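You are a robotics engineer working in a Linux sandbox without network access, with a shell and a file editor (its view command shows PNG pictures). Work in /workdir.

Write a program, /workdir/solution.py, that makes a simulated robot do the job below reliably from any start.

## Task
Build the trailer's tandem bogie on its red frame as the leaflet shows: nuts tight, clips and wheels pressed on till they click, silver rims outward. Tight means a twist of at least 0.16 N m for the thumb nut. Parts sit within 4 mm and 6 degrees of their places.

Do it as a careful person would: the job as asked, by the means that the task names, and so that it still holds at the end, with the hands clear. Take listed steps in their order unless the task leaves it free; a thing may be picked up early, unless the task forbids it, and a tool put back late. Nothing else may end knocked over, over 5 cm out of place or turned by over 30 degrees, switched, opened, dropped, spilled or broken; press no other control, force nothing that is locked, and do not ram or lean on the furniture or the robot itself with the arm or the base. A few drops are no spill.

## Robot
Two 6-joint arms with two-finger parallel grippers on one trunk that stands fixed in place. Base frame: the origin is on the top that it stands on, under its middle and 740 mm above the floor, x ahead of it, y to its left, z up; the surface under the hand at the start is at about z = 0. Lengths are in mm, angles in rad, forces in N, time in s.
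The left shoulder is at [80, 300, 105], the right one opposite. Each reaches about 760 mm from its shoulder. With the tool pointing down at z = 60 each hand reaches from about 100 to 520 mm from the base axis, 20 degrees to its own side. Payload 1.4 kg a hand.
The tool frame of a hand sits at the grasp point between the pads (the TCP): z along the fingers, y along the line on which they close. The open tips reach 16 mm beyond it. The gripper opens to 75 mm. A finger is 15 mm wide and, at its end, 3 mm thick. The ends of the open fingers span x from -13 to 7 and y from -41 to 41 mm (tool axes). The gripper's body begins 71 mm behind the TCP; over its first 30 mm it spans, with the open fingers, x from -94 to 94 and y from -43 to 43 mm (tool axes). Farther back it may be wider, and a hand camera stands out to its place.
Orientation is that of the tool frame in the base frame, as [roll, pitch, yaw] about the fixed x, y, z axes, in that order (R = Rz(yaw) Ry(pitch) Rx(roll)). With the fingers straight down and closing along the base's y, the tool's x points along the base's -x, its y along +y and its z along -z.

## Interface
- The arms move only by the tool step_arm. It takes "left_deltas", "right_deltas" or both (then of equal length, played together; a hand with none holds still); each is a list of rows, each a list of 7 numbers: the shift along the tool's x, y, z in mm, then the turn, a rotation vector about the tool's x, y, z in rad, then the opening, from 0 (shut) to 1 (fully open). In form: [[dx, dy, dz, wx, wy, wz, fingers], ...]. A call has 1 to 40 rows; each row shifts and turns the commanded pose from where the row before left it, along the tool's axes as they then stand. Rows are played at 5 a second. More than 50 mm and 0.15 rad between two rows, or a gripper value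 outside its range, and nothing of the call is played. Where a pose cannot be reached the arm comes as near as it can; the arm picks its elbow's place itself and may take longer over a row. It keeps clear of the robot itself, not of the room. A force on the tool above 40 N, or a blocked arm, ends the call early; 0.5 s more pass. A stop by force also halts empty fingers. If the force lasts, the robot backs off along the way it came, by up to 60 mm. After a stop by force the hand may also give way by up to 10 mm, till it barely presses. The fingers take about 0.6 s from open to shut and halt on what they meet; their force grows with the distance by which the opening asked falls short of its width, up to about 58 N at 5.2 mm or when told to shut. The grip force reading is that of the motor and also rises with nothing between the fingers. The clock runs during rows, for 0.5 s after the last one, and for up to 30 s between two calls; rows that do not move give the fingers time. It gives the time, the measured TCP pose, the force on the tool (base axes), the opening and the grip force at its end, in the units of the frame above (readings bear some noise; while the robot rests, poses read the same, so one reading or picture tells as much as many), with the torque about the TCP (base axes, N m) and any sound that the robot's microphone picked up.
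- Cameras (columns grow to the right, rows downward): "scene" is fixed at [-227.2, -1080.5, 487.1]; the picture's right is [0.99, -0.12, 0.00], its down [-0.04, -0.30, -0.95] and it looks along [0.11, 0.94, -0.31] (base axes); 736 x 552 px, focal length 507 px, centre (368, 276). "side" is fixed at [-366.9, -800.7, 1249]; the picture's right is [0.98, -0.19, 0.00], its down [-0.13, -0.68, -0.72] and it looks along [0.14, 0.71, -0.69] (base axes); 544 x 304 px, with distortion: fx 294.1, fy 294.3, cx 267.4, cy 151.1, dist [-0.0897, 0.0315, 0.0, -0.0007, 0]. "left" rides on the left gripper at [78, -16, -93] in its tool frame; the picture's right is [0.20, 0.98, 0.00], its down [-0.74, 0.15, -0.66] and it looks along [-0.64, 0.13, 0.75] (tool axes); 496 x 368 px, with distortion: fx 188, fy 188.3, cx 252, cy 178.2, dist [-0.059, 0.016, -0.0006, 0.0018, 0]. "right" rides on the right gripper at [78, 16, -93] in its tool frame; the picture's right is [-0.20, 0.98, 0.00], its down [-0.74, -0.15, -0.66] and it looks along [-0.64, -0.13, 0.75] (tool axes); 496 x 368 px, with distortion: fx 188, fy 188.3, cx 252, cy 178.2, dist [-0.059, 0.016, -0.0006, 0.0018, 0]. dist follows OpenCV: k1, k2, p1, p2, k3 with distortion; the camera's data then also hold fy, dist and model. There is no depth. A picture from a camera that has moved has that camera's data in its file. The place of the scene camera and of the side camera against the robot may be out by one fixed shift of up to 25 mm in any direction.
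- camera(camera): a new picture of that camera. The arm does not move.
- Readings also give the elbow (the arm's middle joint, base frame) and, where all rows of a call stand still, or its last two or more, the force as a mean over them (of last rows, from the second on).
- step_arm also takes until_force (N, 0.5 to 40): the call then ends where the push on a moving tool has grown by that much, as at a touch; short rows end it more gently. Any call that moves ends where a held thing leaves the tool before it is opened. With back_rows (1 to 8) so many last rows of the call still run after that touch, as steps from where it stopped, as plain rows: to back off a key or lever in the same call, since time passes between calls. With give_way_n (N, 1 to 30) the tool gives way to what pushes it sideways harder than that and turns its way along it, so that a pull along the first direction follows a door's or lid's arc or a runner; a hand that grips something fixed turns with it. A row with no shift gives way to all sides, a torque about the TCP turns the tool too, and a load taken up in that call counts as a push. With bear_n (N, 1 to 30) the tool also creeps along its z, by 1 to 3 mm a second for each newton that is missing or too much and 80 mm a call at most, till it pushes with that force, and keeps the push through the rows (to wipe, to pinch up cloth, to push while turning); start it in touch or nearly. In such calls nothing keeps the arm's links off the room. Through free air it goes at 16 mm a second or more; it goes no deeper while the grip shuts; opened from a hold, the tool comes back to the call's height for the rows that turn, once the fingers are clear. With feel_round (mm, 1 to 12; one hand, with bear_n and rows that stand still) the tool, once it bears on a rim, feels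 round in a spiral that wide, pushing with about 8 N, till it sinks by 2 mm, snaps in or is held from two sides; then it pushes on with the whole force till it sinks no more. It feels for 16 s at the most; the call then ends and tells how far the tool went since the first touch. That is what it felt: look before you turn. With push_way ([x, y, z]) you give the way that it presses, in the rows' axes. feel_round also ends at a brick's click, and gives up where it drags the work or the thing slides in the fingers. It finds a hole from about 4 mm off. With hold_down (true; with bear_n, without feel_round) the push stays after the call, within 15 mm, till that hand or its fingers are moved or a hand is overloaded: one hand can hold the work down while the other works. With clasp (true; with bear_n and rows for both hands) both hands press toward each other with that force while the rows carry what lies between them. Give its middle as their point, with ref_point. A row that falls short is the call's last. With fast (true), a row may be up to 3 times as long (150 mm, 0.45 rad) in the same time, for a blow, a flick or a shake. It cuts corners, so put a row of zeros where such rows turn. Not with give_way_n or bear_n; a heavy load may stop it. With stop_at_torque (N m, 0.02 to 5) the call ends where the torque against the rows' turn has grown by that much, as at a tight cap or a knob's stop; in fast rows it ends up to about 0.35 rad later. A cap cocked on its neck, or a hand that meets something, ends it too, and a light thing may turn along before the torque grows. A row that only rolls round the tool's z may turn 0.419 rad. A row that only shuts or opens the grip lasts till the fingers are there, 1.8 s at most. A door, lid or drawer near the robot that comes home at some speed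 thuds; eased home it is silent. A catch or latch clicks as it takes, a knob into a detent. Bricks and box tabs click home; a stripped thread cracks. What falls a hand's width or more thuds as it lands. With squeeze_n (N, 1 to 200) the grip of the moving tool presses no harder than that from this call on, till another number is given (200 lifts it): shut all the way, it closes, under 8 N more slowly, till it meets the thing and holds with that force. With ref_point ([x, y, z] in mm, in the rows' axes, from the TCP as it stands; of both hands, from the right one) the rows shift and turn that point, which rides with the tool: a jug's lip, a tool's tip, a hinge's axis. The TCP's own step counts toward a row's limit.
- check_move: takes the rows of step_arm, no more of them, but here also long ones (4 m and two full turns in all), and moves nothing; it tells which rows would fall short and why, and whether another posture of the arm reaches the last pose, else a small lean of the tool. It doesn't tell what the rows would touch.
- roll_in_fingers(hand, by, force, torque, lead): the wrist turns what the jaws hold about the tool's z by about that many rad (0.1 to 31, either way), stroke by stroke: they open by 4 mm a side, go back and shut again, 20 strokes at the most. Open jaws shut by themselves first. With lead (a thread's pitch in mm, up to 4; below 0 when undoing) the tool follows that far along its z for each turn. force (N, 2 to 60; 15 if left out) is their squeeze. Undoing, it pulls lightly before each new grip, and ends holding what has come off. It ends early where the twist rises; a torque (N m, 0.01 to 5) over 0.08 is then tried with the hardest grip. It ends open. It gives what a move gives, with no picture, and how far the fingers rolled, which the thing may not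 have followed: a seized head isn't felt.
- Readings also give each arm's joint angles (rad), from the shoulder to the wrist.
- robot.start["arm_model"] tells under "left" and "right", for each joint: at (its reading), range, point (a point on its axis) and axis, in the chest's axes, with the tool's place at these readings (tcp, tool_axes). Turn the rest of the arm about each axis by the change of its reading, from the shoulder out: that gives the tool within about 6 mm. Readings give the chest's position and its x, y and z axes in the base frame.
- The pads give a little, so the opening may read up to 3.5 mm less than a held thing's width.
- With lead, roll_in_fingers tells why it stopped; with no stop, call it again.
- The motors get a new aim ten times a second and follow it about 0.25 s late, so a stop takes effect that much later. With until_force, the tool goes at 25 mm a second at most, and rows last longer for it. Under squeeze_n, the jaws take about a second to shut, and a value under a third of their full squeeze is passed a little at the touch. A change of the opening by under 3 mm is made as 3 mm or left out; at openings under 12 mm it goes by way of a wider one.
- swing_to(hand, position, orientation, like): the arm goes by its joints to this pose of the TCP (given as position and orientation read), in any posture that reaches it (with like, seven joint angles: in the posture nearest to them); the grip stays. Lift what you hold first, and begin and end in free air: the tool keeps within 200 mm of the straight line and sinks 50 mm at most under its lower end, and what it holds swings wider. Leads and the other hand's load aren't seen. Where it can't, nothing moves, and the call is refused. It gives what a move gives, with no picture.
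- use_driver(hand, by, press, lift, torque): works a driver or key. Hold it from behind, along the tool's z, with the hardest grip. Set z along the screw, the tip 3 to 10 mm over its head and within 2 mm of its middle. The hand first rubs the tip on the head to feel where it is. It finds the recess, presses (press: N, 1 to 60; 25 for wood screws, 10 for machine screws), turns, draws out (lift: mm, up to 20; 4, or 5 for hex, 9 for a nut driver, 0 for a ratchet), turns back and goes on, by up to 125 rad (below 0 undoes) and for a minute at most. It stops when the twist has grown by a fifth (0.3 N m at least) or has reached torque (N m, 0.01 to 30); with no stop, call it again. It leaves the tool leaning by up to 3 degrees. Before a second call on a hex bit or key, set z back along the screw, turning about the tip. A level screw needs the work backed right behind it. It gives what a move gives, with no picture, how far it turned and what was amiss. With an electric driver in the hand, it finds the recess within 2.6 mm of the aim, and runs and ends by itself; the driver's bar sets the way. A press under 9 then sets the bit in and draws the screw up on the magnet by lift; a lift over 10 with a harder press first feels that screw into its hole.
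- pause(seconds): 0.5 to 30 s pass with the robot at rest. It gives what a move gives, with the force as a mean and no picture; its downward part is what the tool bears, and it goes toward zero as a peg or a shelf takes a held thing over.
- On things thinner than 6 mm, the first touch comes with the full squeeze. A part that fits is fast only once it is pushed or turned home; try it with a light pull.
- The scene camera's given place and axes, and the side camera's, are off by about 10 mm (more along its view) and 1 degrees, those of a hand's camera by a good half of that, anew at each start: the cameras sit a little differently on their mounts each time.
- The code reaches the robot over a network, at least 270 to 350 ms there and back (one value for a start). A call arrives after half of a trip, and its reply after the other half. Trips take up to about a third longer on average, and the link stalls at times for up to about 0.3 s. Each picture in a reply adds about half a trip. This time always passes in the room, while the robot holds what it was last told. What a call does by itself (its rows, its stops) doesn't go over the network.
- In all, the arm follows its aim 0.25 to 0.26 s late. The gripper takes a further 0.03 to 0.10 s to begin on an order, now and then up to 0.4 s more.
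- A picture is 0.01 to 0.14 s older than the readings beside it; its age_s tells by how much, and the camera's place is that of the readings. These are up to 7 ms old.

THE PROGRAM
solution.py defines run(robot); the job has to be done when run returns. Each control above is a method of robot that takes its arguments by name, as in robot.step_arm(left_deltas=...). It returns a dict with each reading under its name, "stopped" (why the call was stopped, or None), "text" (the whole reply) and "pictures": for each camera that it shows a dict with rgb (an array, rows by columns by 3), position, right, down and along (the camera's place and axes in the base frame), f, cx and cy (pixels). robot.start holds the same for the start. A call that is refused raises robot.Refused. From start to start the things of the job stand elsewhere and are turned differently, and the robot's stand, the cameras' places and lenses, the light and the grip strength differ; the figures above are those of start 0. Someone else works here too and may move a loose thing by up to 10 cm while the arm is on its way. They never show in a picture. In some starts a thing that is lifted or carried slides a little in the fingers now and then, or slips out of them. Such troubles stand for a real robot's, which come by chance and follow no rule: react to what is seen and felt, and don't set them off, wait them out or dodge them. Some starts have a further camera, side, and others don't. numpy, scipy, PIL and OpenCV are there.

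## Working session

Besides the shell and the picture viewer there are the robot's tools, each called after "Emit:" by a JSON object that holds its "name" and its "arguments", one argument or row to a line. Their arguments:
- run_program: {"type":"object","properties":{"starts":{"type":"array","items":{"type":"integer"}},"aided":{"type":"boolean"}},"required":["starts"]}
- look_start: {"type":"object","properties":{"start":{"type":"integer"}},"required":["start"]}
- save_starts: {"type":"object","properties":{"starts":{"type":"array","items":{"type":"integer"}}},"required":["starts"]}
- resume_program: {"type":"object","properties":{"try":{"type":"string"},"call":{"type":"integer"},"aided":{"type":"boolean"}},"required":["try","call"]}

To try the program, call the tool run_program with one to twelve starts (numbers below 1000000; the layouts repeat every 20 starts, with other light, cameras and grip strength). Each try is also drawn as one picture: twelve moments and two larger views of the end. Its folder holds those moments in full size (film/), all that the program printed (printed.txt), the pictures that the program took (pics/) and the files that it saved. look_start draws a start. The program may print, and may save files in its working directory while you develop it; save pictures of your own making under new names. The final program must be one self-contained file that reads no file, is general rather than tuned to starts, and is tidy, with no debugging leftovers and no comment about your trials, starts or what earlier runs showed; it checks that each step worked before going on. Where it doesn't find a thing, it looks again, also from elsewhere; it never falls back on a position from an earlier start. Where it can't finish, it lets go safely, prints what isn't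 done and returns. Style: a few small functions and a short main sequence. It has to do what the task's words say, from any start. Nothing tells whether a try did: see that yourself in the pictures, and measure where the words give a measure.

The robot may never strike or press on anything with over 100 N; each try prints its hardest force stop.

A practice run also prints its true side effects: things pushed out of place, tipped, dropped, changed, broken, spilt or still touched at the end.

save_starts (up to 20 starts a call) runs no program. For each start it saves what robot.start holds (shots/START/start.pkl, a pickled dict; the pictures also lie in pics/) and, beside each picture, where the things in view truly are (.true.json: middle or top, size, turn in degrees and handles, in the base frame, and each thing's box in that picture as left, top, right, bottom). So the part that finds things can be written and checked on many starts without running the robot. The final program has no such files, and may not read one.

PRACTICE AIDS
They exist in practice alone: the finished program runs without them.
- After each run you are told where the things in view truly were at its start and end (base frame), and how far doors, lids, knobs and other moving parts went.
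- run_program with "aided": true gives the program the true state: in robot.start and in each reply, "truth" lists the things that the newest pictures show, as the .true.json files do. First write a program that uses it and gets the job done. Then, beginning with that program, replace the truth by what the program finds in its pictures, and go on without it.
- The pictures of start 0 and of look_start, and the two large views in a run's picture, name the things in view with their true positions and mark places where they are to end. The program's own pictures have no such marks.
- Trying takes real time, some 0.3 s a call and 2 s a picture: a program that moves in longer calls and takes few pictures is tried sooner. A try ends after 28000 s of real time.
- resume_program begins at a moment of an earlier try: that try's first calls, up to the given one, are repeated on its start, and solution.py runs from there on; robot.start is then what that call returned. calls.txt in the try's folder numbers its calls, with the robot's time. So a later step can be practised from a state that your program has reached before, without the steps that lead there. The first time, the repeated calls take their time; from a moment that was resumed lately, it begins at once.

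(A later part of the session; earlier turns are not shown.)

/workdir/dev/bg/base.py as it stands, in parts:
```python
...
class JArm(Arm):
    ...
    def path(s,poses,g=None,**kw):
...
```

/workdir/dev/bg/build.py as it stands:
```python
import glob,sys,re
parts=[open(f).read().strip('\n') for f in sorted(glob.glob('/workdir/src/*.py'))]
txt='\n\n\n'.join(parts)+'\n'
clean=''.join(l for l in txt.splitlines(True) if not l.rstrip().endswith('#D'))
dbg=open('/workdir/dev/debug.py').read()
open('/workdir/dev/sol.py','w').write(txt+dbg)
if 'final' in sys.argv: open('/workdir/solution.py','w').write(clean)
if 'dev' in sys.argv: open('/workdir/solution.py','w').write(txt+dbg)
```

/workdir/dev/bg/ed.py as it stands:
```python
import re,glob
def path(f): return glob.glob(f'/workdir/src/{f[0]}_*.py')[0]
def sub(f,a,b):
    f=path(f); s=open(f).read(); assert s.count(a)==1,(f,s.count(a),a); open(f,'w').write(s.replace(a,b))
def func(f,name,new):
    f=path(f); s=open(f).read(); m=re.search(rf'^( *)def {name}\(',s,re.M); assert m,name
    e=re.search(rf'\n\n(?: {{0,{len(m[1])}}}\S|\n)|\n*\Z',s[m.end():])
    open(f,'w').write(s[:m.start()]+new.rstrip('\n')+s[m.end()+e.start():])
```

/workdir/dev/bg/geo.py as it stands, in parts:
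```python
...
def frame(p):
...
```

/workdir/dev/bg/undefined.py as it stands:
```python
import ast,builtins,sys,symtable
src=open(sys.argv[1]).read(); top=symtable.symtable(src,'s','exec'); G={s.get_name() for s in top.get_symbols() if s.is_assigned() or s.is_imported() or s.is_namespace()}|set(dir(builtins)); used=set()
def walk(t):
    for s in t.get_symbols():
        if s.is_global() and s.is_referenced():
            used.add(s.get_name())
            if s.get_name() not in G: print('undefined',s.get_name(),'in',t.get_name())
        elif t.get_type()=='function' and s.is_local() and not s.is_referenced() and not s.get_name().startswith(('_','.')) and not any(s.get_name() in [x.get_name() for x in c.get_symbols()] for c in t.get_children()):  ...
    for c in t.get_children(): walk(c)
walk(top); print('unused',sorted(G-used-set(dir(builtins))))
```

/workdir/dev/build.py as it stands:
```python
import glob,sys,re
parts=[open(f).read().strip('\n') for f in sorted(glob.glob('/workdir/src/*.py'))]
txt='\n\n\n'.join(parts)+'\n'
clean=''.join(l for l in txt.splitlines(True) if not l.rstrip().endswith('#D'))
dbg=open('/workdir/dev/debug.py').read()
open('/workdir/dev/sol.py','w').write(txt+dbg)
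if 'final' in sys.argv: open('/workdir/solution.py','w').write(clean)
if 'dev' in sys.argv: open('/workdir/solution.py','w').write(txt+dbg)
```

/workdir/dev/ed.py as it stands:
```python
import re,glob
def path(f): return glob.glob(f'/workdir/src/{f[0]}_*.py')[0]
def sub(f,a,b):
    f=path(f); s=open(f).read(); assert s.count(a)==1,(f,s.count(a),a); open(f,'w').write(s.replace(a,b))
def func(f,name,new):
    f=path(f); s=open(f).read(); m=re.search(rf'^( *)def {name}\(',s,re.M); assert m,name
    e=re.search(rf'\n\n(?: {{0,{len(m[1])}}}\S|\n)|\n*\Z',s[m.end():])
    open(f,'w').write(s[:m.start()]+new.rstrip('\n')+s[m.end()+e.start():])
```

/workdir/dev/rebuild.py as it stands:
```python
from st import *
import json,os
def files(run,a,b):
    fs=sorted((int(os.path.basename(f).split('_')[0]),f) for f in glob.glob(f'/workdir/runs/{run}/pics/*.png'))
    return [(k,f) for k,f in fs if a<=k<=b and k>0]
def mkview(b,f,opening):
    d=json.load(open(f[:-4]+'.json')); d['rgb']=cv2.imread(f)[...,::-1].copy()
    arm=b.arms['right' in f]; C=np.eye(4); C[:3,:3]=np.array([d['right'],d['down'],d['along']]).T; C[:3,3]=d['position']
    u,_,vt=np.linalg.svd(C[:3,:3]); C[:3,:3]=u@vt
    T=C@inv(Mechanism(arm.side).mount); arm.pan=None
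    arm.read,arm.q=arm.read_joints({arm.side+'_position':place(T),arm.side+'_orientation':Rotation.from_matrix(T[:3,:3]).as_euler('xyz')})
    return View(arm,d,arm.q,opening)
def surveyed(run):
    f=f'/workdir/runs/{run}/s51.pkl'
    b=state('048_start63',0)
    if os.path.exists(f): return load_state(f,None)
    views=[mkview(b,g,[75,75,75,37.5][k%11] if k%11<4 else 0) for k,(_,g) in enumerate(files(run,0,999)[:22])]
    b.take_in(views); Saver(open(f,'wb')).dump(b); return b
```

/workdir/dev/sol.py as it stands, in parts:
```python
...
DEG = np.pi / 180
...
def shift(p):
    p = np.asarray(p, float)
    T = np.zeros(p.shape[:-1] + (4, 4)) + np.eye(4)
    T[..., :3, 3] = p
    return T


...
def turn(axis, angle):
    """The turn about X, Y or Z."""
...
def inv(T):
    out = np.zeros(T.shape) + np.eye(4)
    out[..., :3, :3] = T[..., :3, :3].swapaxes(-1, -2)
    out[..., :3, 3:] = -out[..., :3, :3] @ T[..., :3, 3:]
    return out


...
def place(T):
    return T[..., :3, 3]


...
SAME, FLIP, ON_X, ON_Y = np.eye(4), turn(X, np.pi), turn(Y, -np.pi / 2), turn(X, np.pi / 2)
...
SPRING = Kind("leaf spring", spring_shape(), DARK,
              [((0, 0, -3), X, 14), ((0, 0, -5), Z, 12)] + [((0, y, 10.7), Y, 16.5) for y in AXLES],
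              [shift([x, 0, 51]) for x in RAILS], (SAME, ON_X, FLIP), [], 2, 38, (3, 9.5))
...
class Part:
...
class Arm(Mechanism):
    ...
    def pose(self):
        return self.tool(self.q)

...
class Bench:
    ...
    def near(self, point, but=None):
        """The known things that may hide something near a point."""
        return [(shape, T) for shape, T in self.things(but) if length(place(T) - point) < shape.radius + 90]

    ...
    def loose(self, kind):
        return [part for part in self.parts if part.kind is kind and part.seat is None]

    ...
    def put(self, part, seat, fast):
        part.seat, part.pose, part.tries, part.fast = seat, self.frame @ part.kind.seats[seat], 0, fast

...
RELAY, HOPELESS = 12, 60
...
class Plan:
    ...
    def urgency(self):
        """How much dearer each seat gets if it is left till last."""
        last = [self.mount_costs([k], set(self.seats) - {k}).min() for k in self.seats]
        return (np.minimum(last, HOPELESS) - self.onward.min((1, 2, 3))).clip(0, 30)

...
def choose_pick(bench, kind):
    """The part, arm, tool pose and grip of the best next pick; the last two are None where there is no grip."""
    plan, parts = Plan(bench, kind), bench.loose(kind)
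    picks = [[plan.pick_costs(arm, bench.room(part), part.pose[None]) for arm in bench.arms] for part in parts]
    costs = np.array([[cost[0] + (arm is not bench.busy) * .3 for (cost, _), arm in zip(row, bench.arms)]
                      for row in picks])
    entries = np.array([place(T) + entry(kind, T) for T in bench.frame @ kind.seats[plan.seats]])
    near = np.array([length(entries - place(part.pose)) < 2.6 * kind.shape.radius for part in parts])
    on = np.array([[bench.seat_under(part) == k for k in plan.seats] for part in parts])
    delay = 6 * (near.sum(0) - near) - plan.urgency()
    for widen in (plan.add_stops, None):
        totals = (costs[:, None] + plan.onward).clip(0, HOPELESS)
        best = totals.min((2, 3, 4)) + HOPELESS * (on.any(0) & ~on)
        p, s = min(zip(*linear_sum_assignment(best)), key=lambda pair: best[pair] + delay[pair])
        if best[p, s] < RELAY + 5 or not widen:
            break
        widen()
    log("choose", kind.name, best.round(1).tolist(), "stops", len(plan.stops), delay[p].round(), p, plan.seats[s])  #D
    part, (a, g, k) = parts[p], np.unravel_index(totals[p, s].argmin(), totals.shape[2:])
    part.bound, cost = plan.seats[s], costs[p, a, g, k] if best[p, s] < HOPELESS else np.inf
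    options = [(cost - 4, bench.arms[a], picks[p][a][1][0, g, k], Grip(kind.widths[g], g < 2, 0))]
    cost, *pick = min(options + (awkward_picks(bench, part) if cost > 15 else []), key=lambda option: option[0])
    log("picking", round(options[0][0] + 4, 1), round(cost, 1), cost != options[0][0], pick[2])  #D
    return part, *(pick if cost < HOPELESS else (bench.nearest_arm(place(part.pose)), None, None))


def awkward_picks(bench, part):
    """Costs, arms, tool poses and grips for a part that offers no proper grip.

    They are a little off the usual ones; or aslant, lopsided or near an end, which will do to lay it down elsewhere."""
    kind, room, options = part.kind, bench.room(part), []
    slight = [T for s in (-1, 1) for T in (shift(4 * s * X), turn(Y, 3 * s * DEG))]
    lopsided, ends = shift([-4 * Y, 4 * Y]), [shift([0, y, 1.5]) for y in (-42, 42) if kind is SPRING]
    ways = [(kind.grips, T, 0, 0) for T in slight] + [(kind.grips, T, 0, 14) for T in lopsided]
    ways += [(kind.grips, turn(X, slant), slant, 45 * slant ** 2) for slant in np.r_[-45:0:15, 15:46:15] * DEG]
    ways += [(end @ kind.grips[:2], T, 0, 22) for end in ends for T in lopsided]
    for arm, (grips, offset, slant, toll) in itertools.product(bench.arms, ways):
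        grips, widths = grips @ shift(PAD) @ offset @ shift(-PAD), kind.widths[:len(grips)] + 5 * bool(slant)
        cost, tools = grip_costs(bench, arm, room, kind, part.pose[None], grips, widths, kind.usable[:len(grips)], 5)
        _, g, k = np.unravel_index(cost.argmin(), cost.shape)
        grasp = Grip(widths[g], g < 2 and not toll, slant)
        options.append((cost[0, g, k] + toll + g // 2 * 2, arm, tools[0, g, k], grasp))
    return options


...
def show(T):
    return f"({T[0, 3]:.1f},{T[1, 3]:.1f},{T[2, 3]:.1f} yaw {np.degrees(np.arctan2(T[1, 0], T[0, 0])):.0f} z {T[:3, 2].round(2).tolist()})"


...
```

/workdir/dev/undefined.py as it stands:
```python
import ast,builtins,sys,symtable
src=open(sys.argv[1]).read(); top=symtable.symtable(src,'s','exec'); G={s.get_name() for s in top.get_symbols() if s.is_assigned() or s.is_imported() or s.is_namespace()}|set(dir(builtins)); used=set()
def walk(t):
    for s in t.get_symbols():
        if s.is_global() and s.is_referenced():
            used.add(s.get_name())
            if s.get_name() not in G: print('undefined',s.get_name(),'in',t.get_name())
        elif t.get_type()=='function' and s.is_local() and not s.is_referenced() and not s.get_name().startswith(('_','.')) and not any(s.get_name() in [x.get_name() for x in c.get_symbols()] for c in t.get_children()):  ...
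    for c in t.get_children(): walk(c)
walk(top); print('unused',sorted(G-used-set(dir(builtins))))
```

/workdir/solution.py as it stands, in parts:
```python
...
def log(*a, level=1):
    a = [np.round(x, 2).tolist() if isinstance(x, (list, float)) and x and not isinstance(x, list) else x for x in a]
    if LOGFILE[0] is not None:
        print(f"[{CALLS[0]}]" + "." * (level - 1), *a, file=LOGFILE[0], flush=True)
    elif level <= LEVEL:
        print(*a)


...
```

```bash
cd /workdir/dev; grep "TROUBLE\|searched\|inspect\|choose\|picking\|likely\|found leaf" ../runs/060_start136/log.txt | cut -c1-200 | head -70
```

```text
[51] found leaf spring (566.7,310.2,10.2 yaw 91 z [0.0, 0.01, 1.0]) 0.64 0
[51] found leaf spring (406.2,-13.8,34.2 yaw 91 z [-0.0, -0.0, 1.0]) 0.38 0
[51] choose leaf spring [[6.4, 5.5], [60.0, 60.0]] stops 0 [6. 6.] 0 1
[51] picking 3.3 -0.7 False Grip(width=np.float64(14.0), mounts=np.True_, slant=0)
[57] inspect leaf spring left (565.3,310.4,11.8 yaw -89 z [-0.0, 0.01, 1.0]) 0.75 [-1.4  0.2  1.6]
[57] choose leaf spring [[7.3, 6.4], [60.0, 60.0]] stops 0 [6. 6.] 0 1
[57] picking 4.2 0.2 False Grip(width=np.float64(14.0), mounts=np.True_, slant=0)
[94] choose leaf spring [[14.1]] stops 320 [0.] 0 0
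[94] picking 0.4 -3.6 False Grip(width=np.float64(16.5), mounts=np.False_, slant=0)
[98] inspect leaf spring left (393.8,-12.5,38.0 yaw 90 z [-0.0, -0.0, 1.0]) 0.37 [-12.4   1.3   3.8]
[98] TROUBLE the leaf spring isn't where it was
[148] likely leaf spring (372.1,-60.4,51.0 yaw 89 z [0.0, -0.0, 1.0]) 6 [('(363.9,-73.7,7.4 yaw 88 z [-0.0, -0.0, -1.0])', np.float64(0.28))]
[148] likely leaf spring (564.9,310.9,11.7 yaw -89 z [-0.0, 0.02, 1.0]) 6 [('(576.5,289.2,27.7 yaw 97 z [0.08, 0.13, 0.99])', np.float64(0.08))]
[148] searched leaf spring [('(423.3,-14.4,24.7 yaw 92 z [-0.0, -0.0, -1.0])', np.float64(0.36))]
[148] choose leaf spring [[60.0]] stops 320 [0.] 0 0
[148] picking inf 24.4 True Grip(width=np.float64(14.0), mounts=False, slant=0)
[153] inspect leaf spring right (423.5,-20.6,26.2 yaw -122 z [0.02, -1.0, -0.0]) 0.33 [ 0.2 -6.2  1.5]
[153] TROUBLE the leaf spring isn't where it was
[207] likely leaf spring (372.1,-60.4,51.0 yaw 89 z [0.0, -0.0, 1.0]) 6 [('(362.0,-73.5,8.4 yaw -92 z [-0.0, -0.0, -1.0])', np.float64(0.25))]
[207] likely leaf spring (564.9,310.9,11.7 yaw -89 z [-0.0, 0.02, 1.0]) 6 [('(578.4,304.1,12.5 yaw 99 z [-0.0, -0.0, 1.0])', np.float64(0.05))]
[207] searched leaf spring [('(372.0,-15.1,27.5 yaw -89 z [0.03, 0.61, -0.79])', np.float64(0.36))]
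[207] choose leaf spring [[60.0]] stops 320 [0.] 0 0
[207] picking inf 34.4 True Grip(width=np.float64(14.0), mounts=False, slant=0)
[211] inspect leaf spring right (371.5,-15.0,24.9 yaw -90 z [0.0, 0.0, -1.0]) 0.51 [-0.5  0.1 -2.6]
[211] choose leaf spring [[60.0]] stops 320 [0.] 0 0
[211] picking inf inf False Grip(width=np.float64(14.0), mounts=np.True_, slant=0)
[215] inspect leaf spring right (371.7,-15.3,24.7 yaw -90 z [-0.0, 0.0, -1.0]) 0.56 [ 0.3 -0.3 -0.2]
[215] choose leaf spring [[60.0]] stops 320 [0.] 0 0
[215] picking inf inf False Grip(width=np.float64(14.0), mounts=np.True_, slant=0)
[220] inspect leaf spring right (371.6,-15.2,25.0 yaw -90 z [-0.0, 0.0, -1.0]) 0.56 [-0.2  0.1  0.3]
[220] choose leaf spring [[60.0]] stops 320 [0.] 0 0
[220] picking inf inf False Grip(width=np.float64(14.0), mounts=np.True_, slant=0)
[225] inspect leaf spring right (371.5,-15.1,24.8 yaw -90 z [-0.0, 0.0, -1.0]) 0.54 [-0.   0.1 -0.2]
[225] choose leaf spring [[60.0]] stops 320 [0.] 0 0
[225] picking inf inf False Grip(width=np.float64(14.0), mounts=np.True_, slant=0)
[230] inspect leaf spring right (371.7,-15.2,24.8 yaw -90 z [-0.0, 0.0, -1.0]) 0.56 [ 0.2 -0.1 -0. ]
[230] choose leaf spring [[60.0]] stops 320 [0.] 0 0
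[230] picking inf inf False Grip(width=np.float64(14.0), mounts=np.True_, slant=0)
[230] TROUBLE the leaf spring isn't where it was
[241] likely leaf spring (372.1,-60.4,51.0 yaw 89 z [0.0, -0.0, 1.0]) 4 [('(351.1,-30.6,53.7 yaw -158 z [-0.74, 0.67, -0.11])', np.float64(0.25))]
[241] likely leaf spring (564.9,310.9,11.7 yaw -89 z [-0.0, 0.02, 1.0]) 1 []
[241] searched leaf spring []
[241] TROUBLE no leaf spring is to be seen
[292] likely leaf spring (372.1,-60.4,51.0 yaw 89 z [0.0, -0.0, 1.0]) 6 [('(395.6,-76.9,17.1 yaw 85 z [-0.05, 0.67, -0.74])', np.float64(0.22))]
[292] likely leaf spring (564.9,310.9,11.7 yaw -89 z [-0.0, 0.02, 1.0]) 6 [('(550.0,323.5,17.4 yaw -31 z [-0.73, 0.16, 0.66])', np.float64(0.09))]
[292] searched leaf spring []
[292] TROUBLE no leaf spring is to be seen
[343] likely leaf spring (372.1,-60.4,51.0 yaw 89 z [0.0, -0.0, 1.0]) 6 [('(392.4,-14.3,14.0 yaw 86 z [-0.0, 0.0, 1.0])', np.float64(0.27))]
[343] likely leaf spring (564.9,310.9,11.7 yaw -89 z [-0.0, 0.02, 1.0]) 6 [('(566.9,310.9,4.4 yaw 17 z [-0.58, 0.82, 0.0])', np.float64(0.05))]
[343] searched leaf spring [('(372.4,-13.3,24.5 yaw -90 z [0.02, 0.19, -0.98])', np.float64(0.44))]
[343] choose leaf spring [[60.0]] stops 320 [0.] 0 0
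[343] picking inf inf False Grip(width=np.float64(14.0), mounts=np.True_, slant=0)
[347] inspect leaf spring right (371.4,-15.1,25.1 yaw -90 z [-0.0, 0.0, -1.0]) 0.55 [-0.9 -1.8  0.5]
[347] choose leaf spring [[60.0]] stops 320 [0.] 0 0
[347] picking inf inf False Grip(width=np.float64(14.0), mounts=np.True_, slant=0)
[352] inspect leaf spring right (371.5,-15.1,24.6 yaw -90 z [0.0, 0.0, -1.0]) 0.55 [ 0.1  0.  -0.5]
[352] choose leaf spring [[60.0]] stops 320 [0.] 0 0
[352] picking inf inf False Grip(width=np.float64(14.0), mounts=np.True_, slant=0)
[357] inspect leaf spring right (371.6,-15.0,24.7 yaw -90 z [-0.0, 0.0, -1.0]) 0.57 [0.1 0.1 0.1]
[357] choose leaf spring [[60.0]] stops 320 [0.] 0 0
[357] picking inf inf False Grip(width=np.float64(14.0), mounts=np.True_, slant=0)
[362] inspect leaf spring right (371.7,-15.1,25.1 yaw -90 z [0.0, 0.0, -1.0]) 0.55 [ 0.1 -0.1  0.4]
[362] choose leaf spring [[60.0]] stops 320 [0.] 0 0
[362] picking inf inf False Grip(width=np.float64(14.0), mounts=np.True_, slant=0)
[362] TROUBLE the leaf spring isn't where it was
[372] likely leaf spring (372.1,-60.4,51.0 yaw 89 z [0.0, -0.0, 1.0]) 4 [('(345.6,-45.8,60.9 yaw 153 z [-0.0, -0.0, 1.0])', np.float64(0.27))]
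[372] likely leaf spring (564.9,310.9,11.7 yaw -89 z [-0.0, 0.02, 1.0]) 1 []
[372] searched leaf spring [('(421.0,-15.7,23.4 yaw -90 z [-0.17, -0.02, -0.99])', np.float64(0.4))]
[372] choose leaf spring [[60.0]] stops 320 [0.] 0 0
[372] picking inf 25.1 True Grip(width=np.float64(14.0), mounts=False, slant=0)
```

```bash
cd /workdir/dev; cat > /tmp/e.py <<'E'
from ed import *
sub('i',"""    ways += [(end @ kind.grips[:2], T, 0, 22) for end in ends for T in lopsided]
""","""    ways += [(end @ kind.grips[:2], T, slant, toll + 10) for end in ends for _, T, slant, toll in ways if toll]
""")
sub('i',"""    delay = 6 * (near.sum(0) - near) - plan.urgency()
""","""    in_the_way = np.array([[(abs(place(inv(bench.frame) @ part.pose))[:2] < (45, 115)).all()] for part in parts])
    delay = 6 * (near.sum(0) - near) - plan.urgency() - HOPELESS * in_the_way
""")
E
PYTHONPATH=.:$PYTHONPATH python /tmp/e.py; python build.py; cat > /tmp/a.py <<'E'
from rebuild import *
import sol,time
b=surveyed('058_start136')
sp=sorted(b.loose(SPRING),key=lambda p:-p.pose[0,3])
b.parts.remove(sp[0])
p=Part(SPRING,SAME); b.parts.append(p)
for seat in (None,0,1):
  if seat is not None: b.put(sp[1],seat,True); sp[1].checked=True
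  for T in (shift([12.5,0,24.7])@FLIP,shift([0,20,24.7])@FLIP,shift([16,10,24.7])@FLIP,shift([14,0,34.6]),shift([12,0,30.8])@ON_X,shift([8,10,30.8])@turn(Z,np.pi)@ON_X):
    p.pose=b.frame@T; t0=time.time()
    q,a,t,g=choose_pick(b,SPRING); print('==',seat,show(T),q is p,a.side,t is not None and show(inv(b.frame)@t),g and (g.width,g.mounts,round(g.slant/DEG)),round(time.time()-t0,1))
E
time PYTHONPATH=.:$PYTHONPATH python /tmp/a.py | grep "==\|picking" | sed 's/Grip(.*//; s/np.float64//g' | paste - - | cut -c1-200
```

```text
picking inf 17.2 True 	== None (12.5,0.0,24.7 yaw 0 z [0.0, -0.0, -1.0]) True left (9.4,48.7,40.1 yaw 90 z [0.26, -0.62, -0.74]) ((19.0), False, -15) 1.8
picking inf 0.0 True 	== None (0.0,20.0,24.7 yaw 0 z [0.0, -0.0, -1.0]) True right (0.0,19.6,39.7 yaw 90 z [0.0, -0.05, -1.0]) ((14.0), True, 0) 1.8
picking inf 15.8 True 	== None (16.0,10.0,24.7 yaw 0 z [0.0, -0.0, -1.0]) True right (12.9,53.0,40.3 yaw 90 z [0.26, -0.17, -0.95]) ((19.0), False, -15) 1.7
picking 0.4 -3.6 False 	== None (14.0,0.0,34.6 yaw 0 z [0.0, 0.0, 1.0]) True right (12.9,52.4,57.3 yaw 180 z [0.17, -0.0, -0.98]) ((16.5), np.False_, 0) 1.6
picking 2.6 -1.4 False 	== None (12.0,0.0,30.8 yaw 0 z [-1.0, 0.0, 0.0]) True left (0.3,52.4,42.8 yaw -0 z [-0.0, 0.0, -1.0]) ((16.5), np.False_, 0) 1.7
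picking 4.0 -0.0 False 	== None (8.0,10.0,30.8 yaw 180 z [1.0, -0.0, 0.0]) True left (27.2,62.4,39.3 yaw -0 z [-0.77, 0.0, -0.64]) ((16.5), np.False_, 0) 1.7
picking inf 21.0 True 	== 0 (12.5,0.0,24.7 yaw 0 z [0.0, -0.0, -1.0]) True right (9.4,-43.0,38.2 yaw 90 z [0.26, -0.0, -0.97]) ((19.0), False, -15) 1.7
picking inf 0.0 True 	== 0 (0.0,20.0,24.7 yaw 0 z [0.0, -0.0, -1.0]) True right (0.0,19.6,39.7 yaw 90 z [0.0, -0.05, -1.0]) ((14.0), True, 0) 1.7
picking inf 15.8 True 	== 0 (16.0,10.0,24.7 yaw 0 z [0.0, -0.0, -1.0]) True right (12.9,53.0,40.3 yaw 90 z [0.26, -0.17, -0.95]) ((19.0), False, -15) 1.8
picking 0.4 -3.6 False 	== 0 (14.0,0.0,34.6 yaw 0 z [0.0, 0.0, 1.0]) True right (12.9,52.4,57.3 yaw 180 z [0.17, -0.0, -0.98]) ((16.5), np.False_, 0) 1.6
picking inf 11.2 True 	== 0 (12.0,0.0,30.8 yaw 0 z [-1.0, 0.0, 0.0]) True left (0.9,52.4,44.9 yaw -0 z [-0.05, 0.0, -1.0]) ((16.5), np.False_, 0) 1.8
picking 4.0 -0.0 False 	== 0 (8.0,10.0,30.8 yaw 180 z [1.0, -0.0, 0.0]) True left (27.2,62.4,39.3 yaw -0 z [-0.77, 0.0, -0.64]) ((16.5), np.False_, 0) 1.4
picking inf inf False 	== 1 (12.5,0.0,24.7 yaw 0 z [0.0, -0.0, -1.0]) True right False None 1.5
picking inf 0.0 True 	== 1 (0.0,20.0,24.7 yaw 0 z [0.0, -0.0, -1.0]) True right (0.0,19.6,39.7 yaw 90 z [0.0, -0.05, -1.0]) ((14.0), True, 0) 1.6
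picking inf inf False 	== 1 (16.0,10.0,24.7 yaw 0 z [0.0, -0.0, -1.0]) True right False None 1.6
picking 0.4 -3.6 False 	== 1 (14.0,0.0,34.6 yaw 0 z [0.0, 0.0, 1.0]) True left (15.1,52.4,57.3 yaw -0 z [-0.17, 0.0, -0.98]) ((16.5), np.False_, 0) 1.5
picking 2.6 -1.4 False 	== 1 (12.0,0.0,30.8 yaw 0 z [-1.0, 0.0, 0.0]) True left (0.3,52.4,42.8 yaw -0 z [-0.0, 0.0, -1.0]) ((16.5), np.False_, 0) 1.5
picking 1.4 -2.6 False 	== 1 (8.0,10.0,30.8 yaw 180 z [1.0, -0.0, 0.0]) True right (3.0,11.1,42.8 yaw 90 z [0.0, -0.17, -0.98]) ((12.0), np.False_, 0) 1.4
real	0m30.686s
user	0m30.044s
sys	0m0.387s
```

```bash
cd /workdir/dev; python build.py final; awk 'length>120' ../solution.py | head; python undefined.py ../solution.py | grep -v "unused local"; grep -c "#D\|log(" ../solution.py; python -c "import sys; sys.path.insert(0,'..'); import solution"; mkdir -p ../src_061; cp ../src/*.py ../src_061/; cp ../solution.py ../src_061/solution_final.txt; md5sum ../solution.py; diff ../src_058/solution_final.txt ../solution.py
```

```text
unused ['AXLE_HEIGHT', 'run']
3
490a9259b4731a26c0eaef61e81c8492  ../solution.py
753c753
<         self.seen_by, self.silver, self.tries, self.fast, self.checked = [], 0, 0, False, False
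---
>         self.seen_by, self.silver, self.tries, self.picks, self.fast, self.checked = [], 0, 0, 0, False, False
901,902c901,903
<     spots, rough, found = hot_spots(kind, views, 0, bare, 30), [], []
<     for floor in (30, 52) if perches else ():
---
>     spots, found = hot_spots(kind, views, 0, bare, 30), []
>     rough = [Part(kind, T @ shift(32 * Z)) for _, T in perches if kind is SPRING]  # half hidden between the rails
>     for floor in (26, 52) if perches else ():
929c930
<     if length(place(T) - place(pose)) < min(shape.radius, other.radius) / 2:
---
>     if other is not FRAME and length(place(T) - place(pose)) < min(shape.radius, other.radius) / 2:
1548c1549,1551
<     delay = 6 * (near.sum(0) - near) - plan.urgency()
---
>     on = np.array([[bench.seat_under(part) == k for k in plan.seats] for part in parts])
>     in_the_way = np.array([[(abs(place(inv(bench.frame) @ part.pose))[:2] < (45, 115)).all()] for part in parts])
>     delay = 6 * (near.sum(0) - near) - plan.urgency() - HOPELESS * in_the_way
1551c1554
<         best = totals.min((2, 3, 4))
---
>         best = totals.min((2, 3, 4)) + HOPELESS * (on.any(0) & ~on)
1566c1569
<     They are a little off the usual ones, or aslant, which will do to lay the part down elsewhere."""
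---
>     They are a little off the usual ones; or aslant, lopsided or near an end, which will do to lay it down elsewhere."""
1568,1572c1571,1578
<     offsets = [(T, 0) for s in (-1, 1) for T in (shift(4 * s * X), turn(Y, 3 * s * DEG))]
<     offsets += [(turn(X, slant), slant) for slant in np.array([-45, -30, -15, 15, 30, 45]) * DEG]
<     for arm, (offset, slant) in itertools.product(bench.arms, offsets):
<         grips, widths = kind.grips @ shift(PAD) @ offset @ shift(-PAD), kind.widths + 5 * bool(slant)
<         cost, tools = grip_costs(bench, arm, room, kind, part.pose[None], grips, widths, kind.usable, 5)
---
>     slight = [T for s in (-1, 1) for T in (shift(4 * s * X), turn(Y, 3 * s * DEG))]
>     lopsided, ends = shift([-4 * Y, 4 * Y]), [shift([0, y, 1.5]) for y in (-42, 42) if kind is SPRING]
>     ways = [(kind.grips, T, 0, 0) for T in slight] + [(kind.grips, T, 0, 14) for T in lopsided]
>     ways += [(kind.grips, turn(X, slant), slant, 45 * slant ** 2) for slant in np.r_[-45:0:15, 15:46:15] * DEG]
>     ways += [(end @ kind.grips[:2], T, slant, toll + 10) for end in ends for _, T, slant, toll in ways if toll]
>     for arm, (grips, offset, slant, toll) in itertools.product(bench.arms, ways):
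>         grips, widths = grips @ shift(PAD) @ offset @ shift(-PAD), kind.widths[:len(grips)] + 5 * bool(slant)
>         cost, tools = grip_costs(bench, arm, room, kind, part.pose[None], grips, widths, kind.usable[:len(grips)], 5)
1574,1575c1580,1581
<         grasp = Grip(widths[g], g < 2 and not slant, slant)
<         options.append((cost[0, g, k] + 45 * slant ** 2 + g // 2 * 2, arm, tools[0, g, k], grasp))
---
>         grasp = Grip(widths[g], g < 2 and not toll, slant)
>         options.append((cost[0, g, k] + toll + g // 2 * 2, arm, tools[0, g, k], grasp))
1755c1761
<     """Looks for a missing part: round where it was last seen, or else over the whole table."""
---
>     """Looks for a missing part: round where it was last seen, or else, which counts as more steps, everywhere."""
1760c1766
<         views, bench.standard = [], max(bench.standard - .025, .42)
---
>         views, bench.standard, bench.step = [], max(bench.standard - .025, .42), bench.step + 3
1831a1838,1840
>     part.picks += 1
>     if part.picks > 3:  # lest the same grip be taken again and again
>         bench.shunned.append((arm, tool))
1844a1854,1866
> def note_no_grip(bench, part):
>     """Dares more with a part that offers no grip, up to a point; one that lies on its seat is fastened as it lies."""
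>     part.tries += 1
>     seat = bench.seat_under(part)
>     if part.tries > 2 and part.kind in FASTENINGS and seat is not None:
>         bench.put(part, seat, False)
>         raise Trouble(f"the {part.kind.name} offers no grip on its seat")
>     if part.tries > 4:
>         dismiss(bench, part)
>     if part.seen_by:
>         bench.trim()
> 
> 
1850,1854c1872
<             part.tries += 1
<             if part.tries > 4:
<                 dismiss(bench, part)
<             if part.seen_by:
<                 bench.trim()
---
>             note_no_grip(bench, part)
```

```bash
cd /workdir; grep -n "#D\|log(" solution.py | cut -c1-110
```

```text
441:        red, green, blue = np.moveaxis(np.log(cv2.GaussianBlur(self.rgb, (0, 0), .7).astype(np.float32) + 
948:        tones.append(np.log(view.rgb.reshape(-1, 3)[cells[seen]].mean(1) + 6))
1658:            merit = np.log(steps + 1e-3) * 3 - cost[stroke].mean() - 4 * abs(tilt) - .3 * (arm is not ben
```

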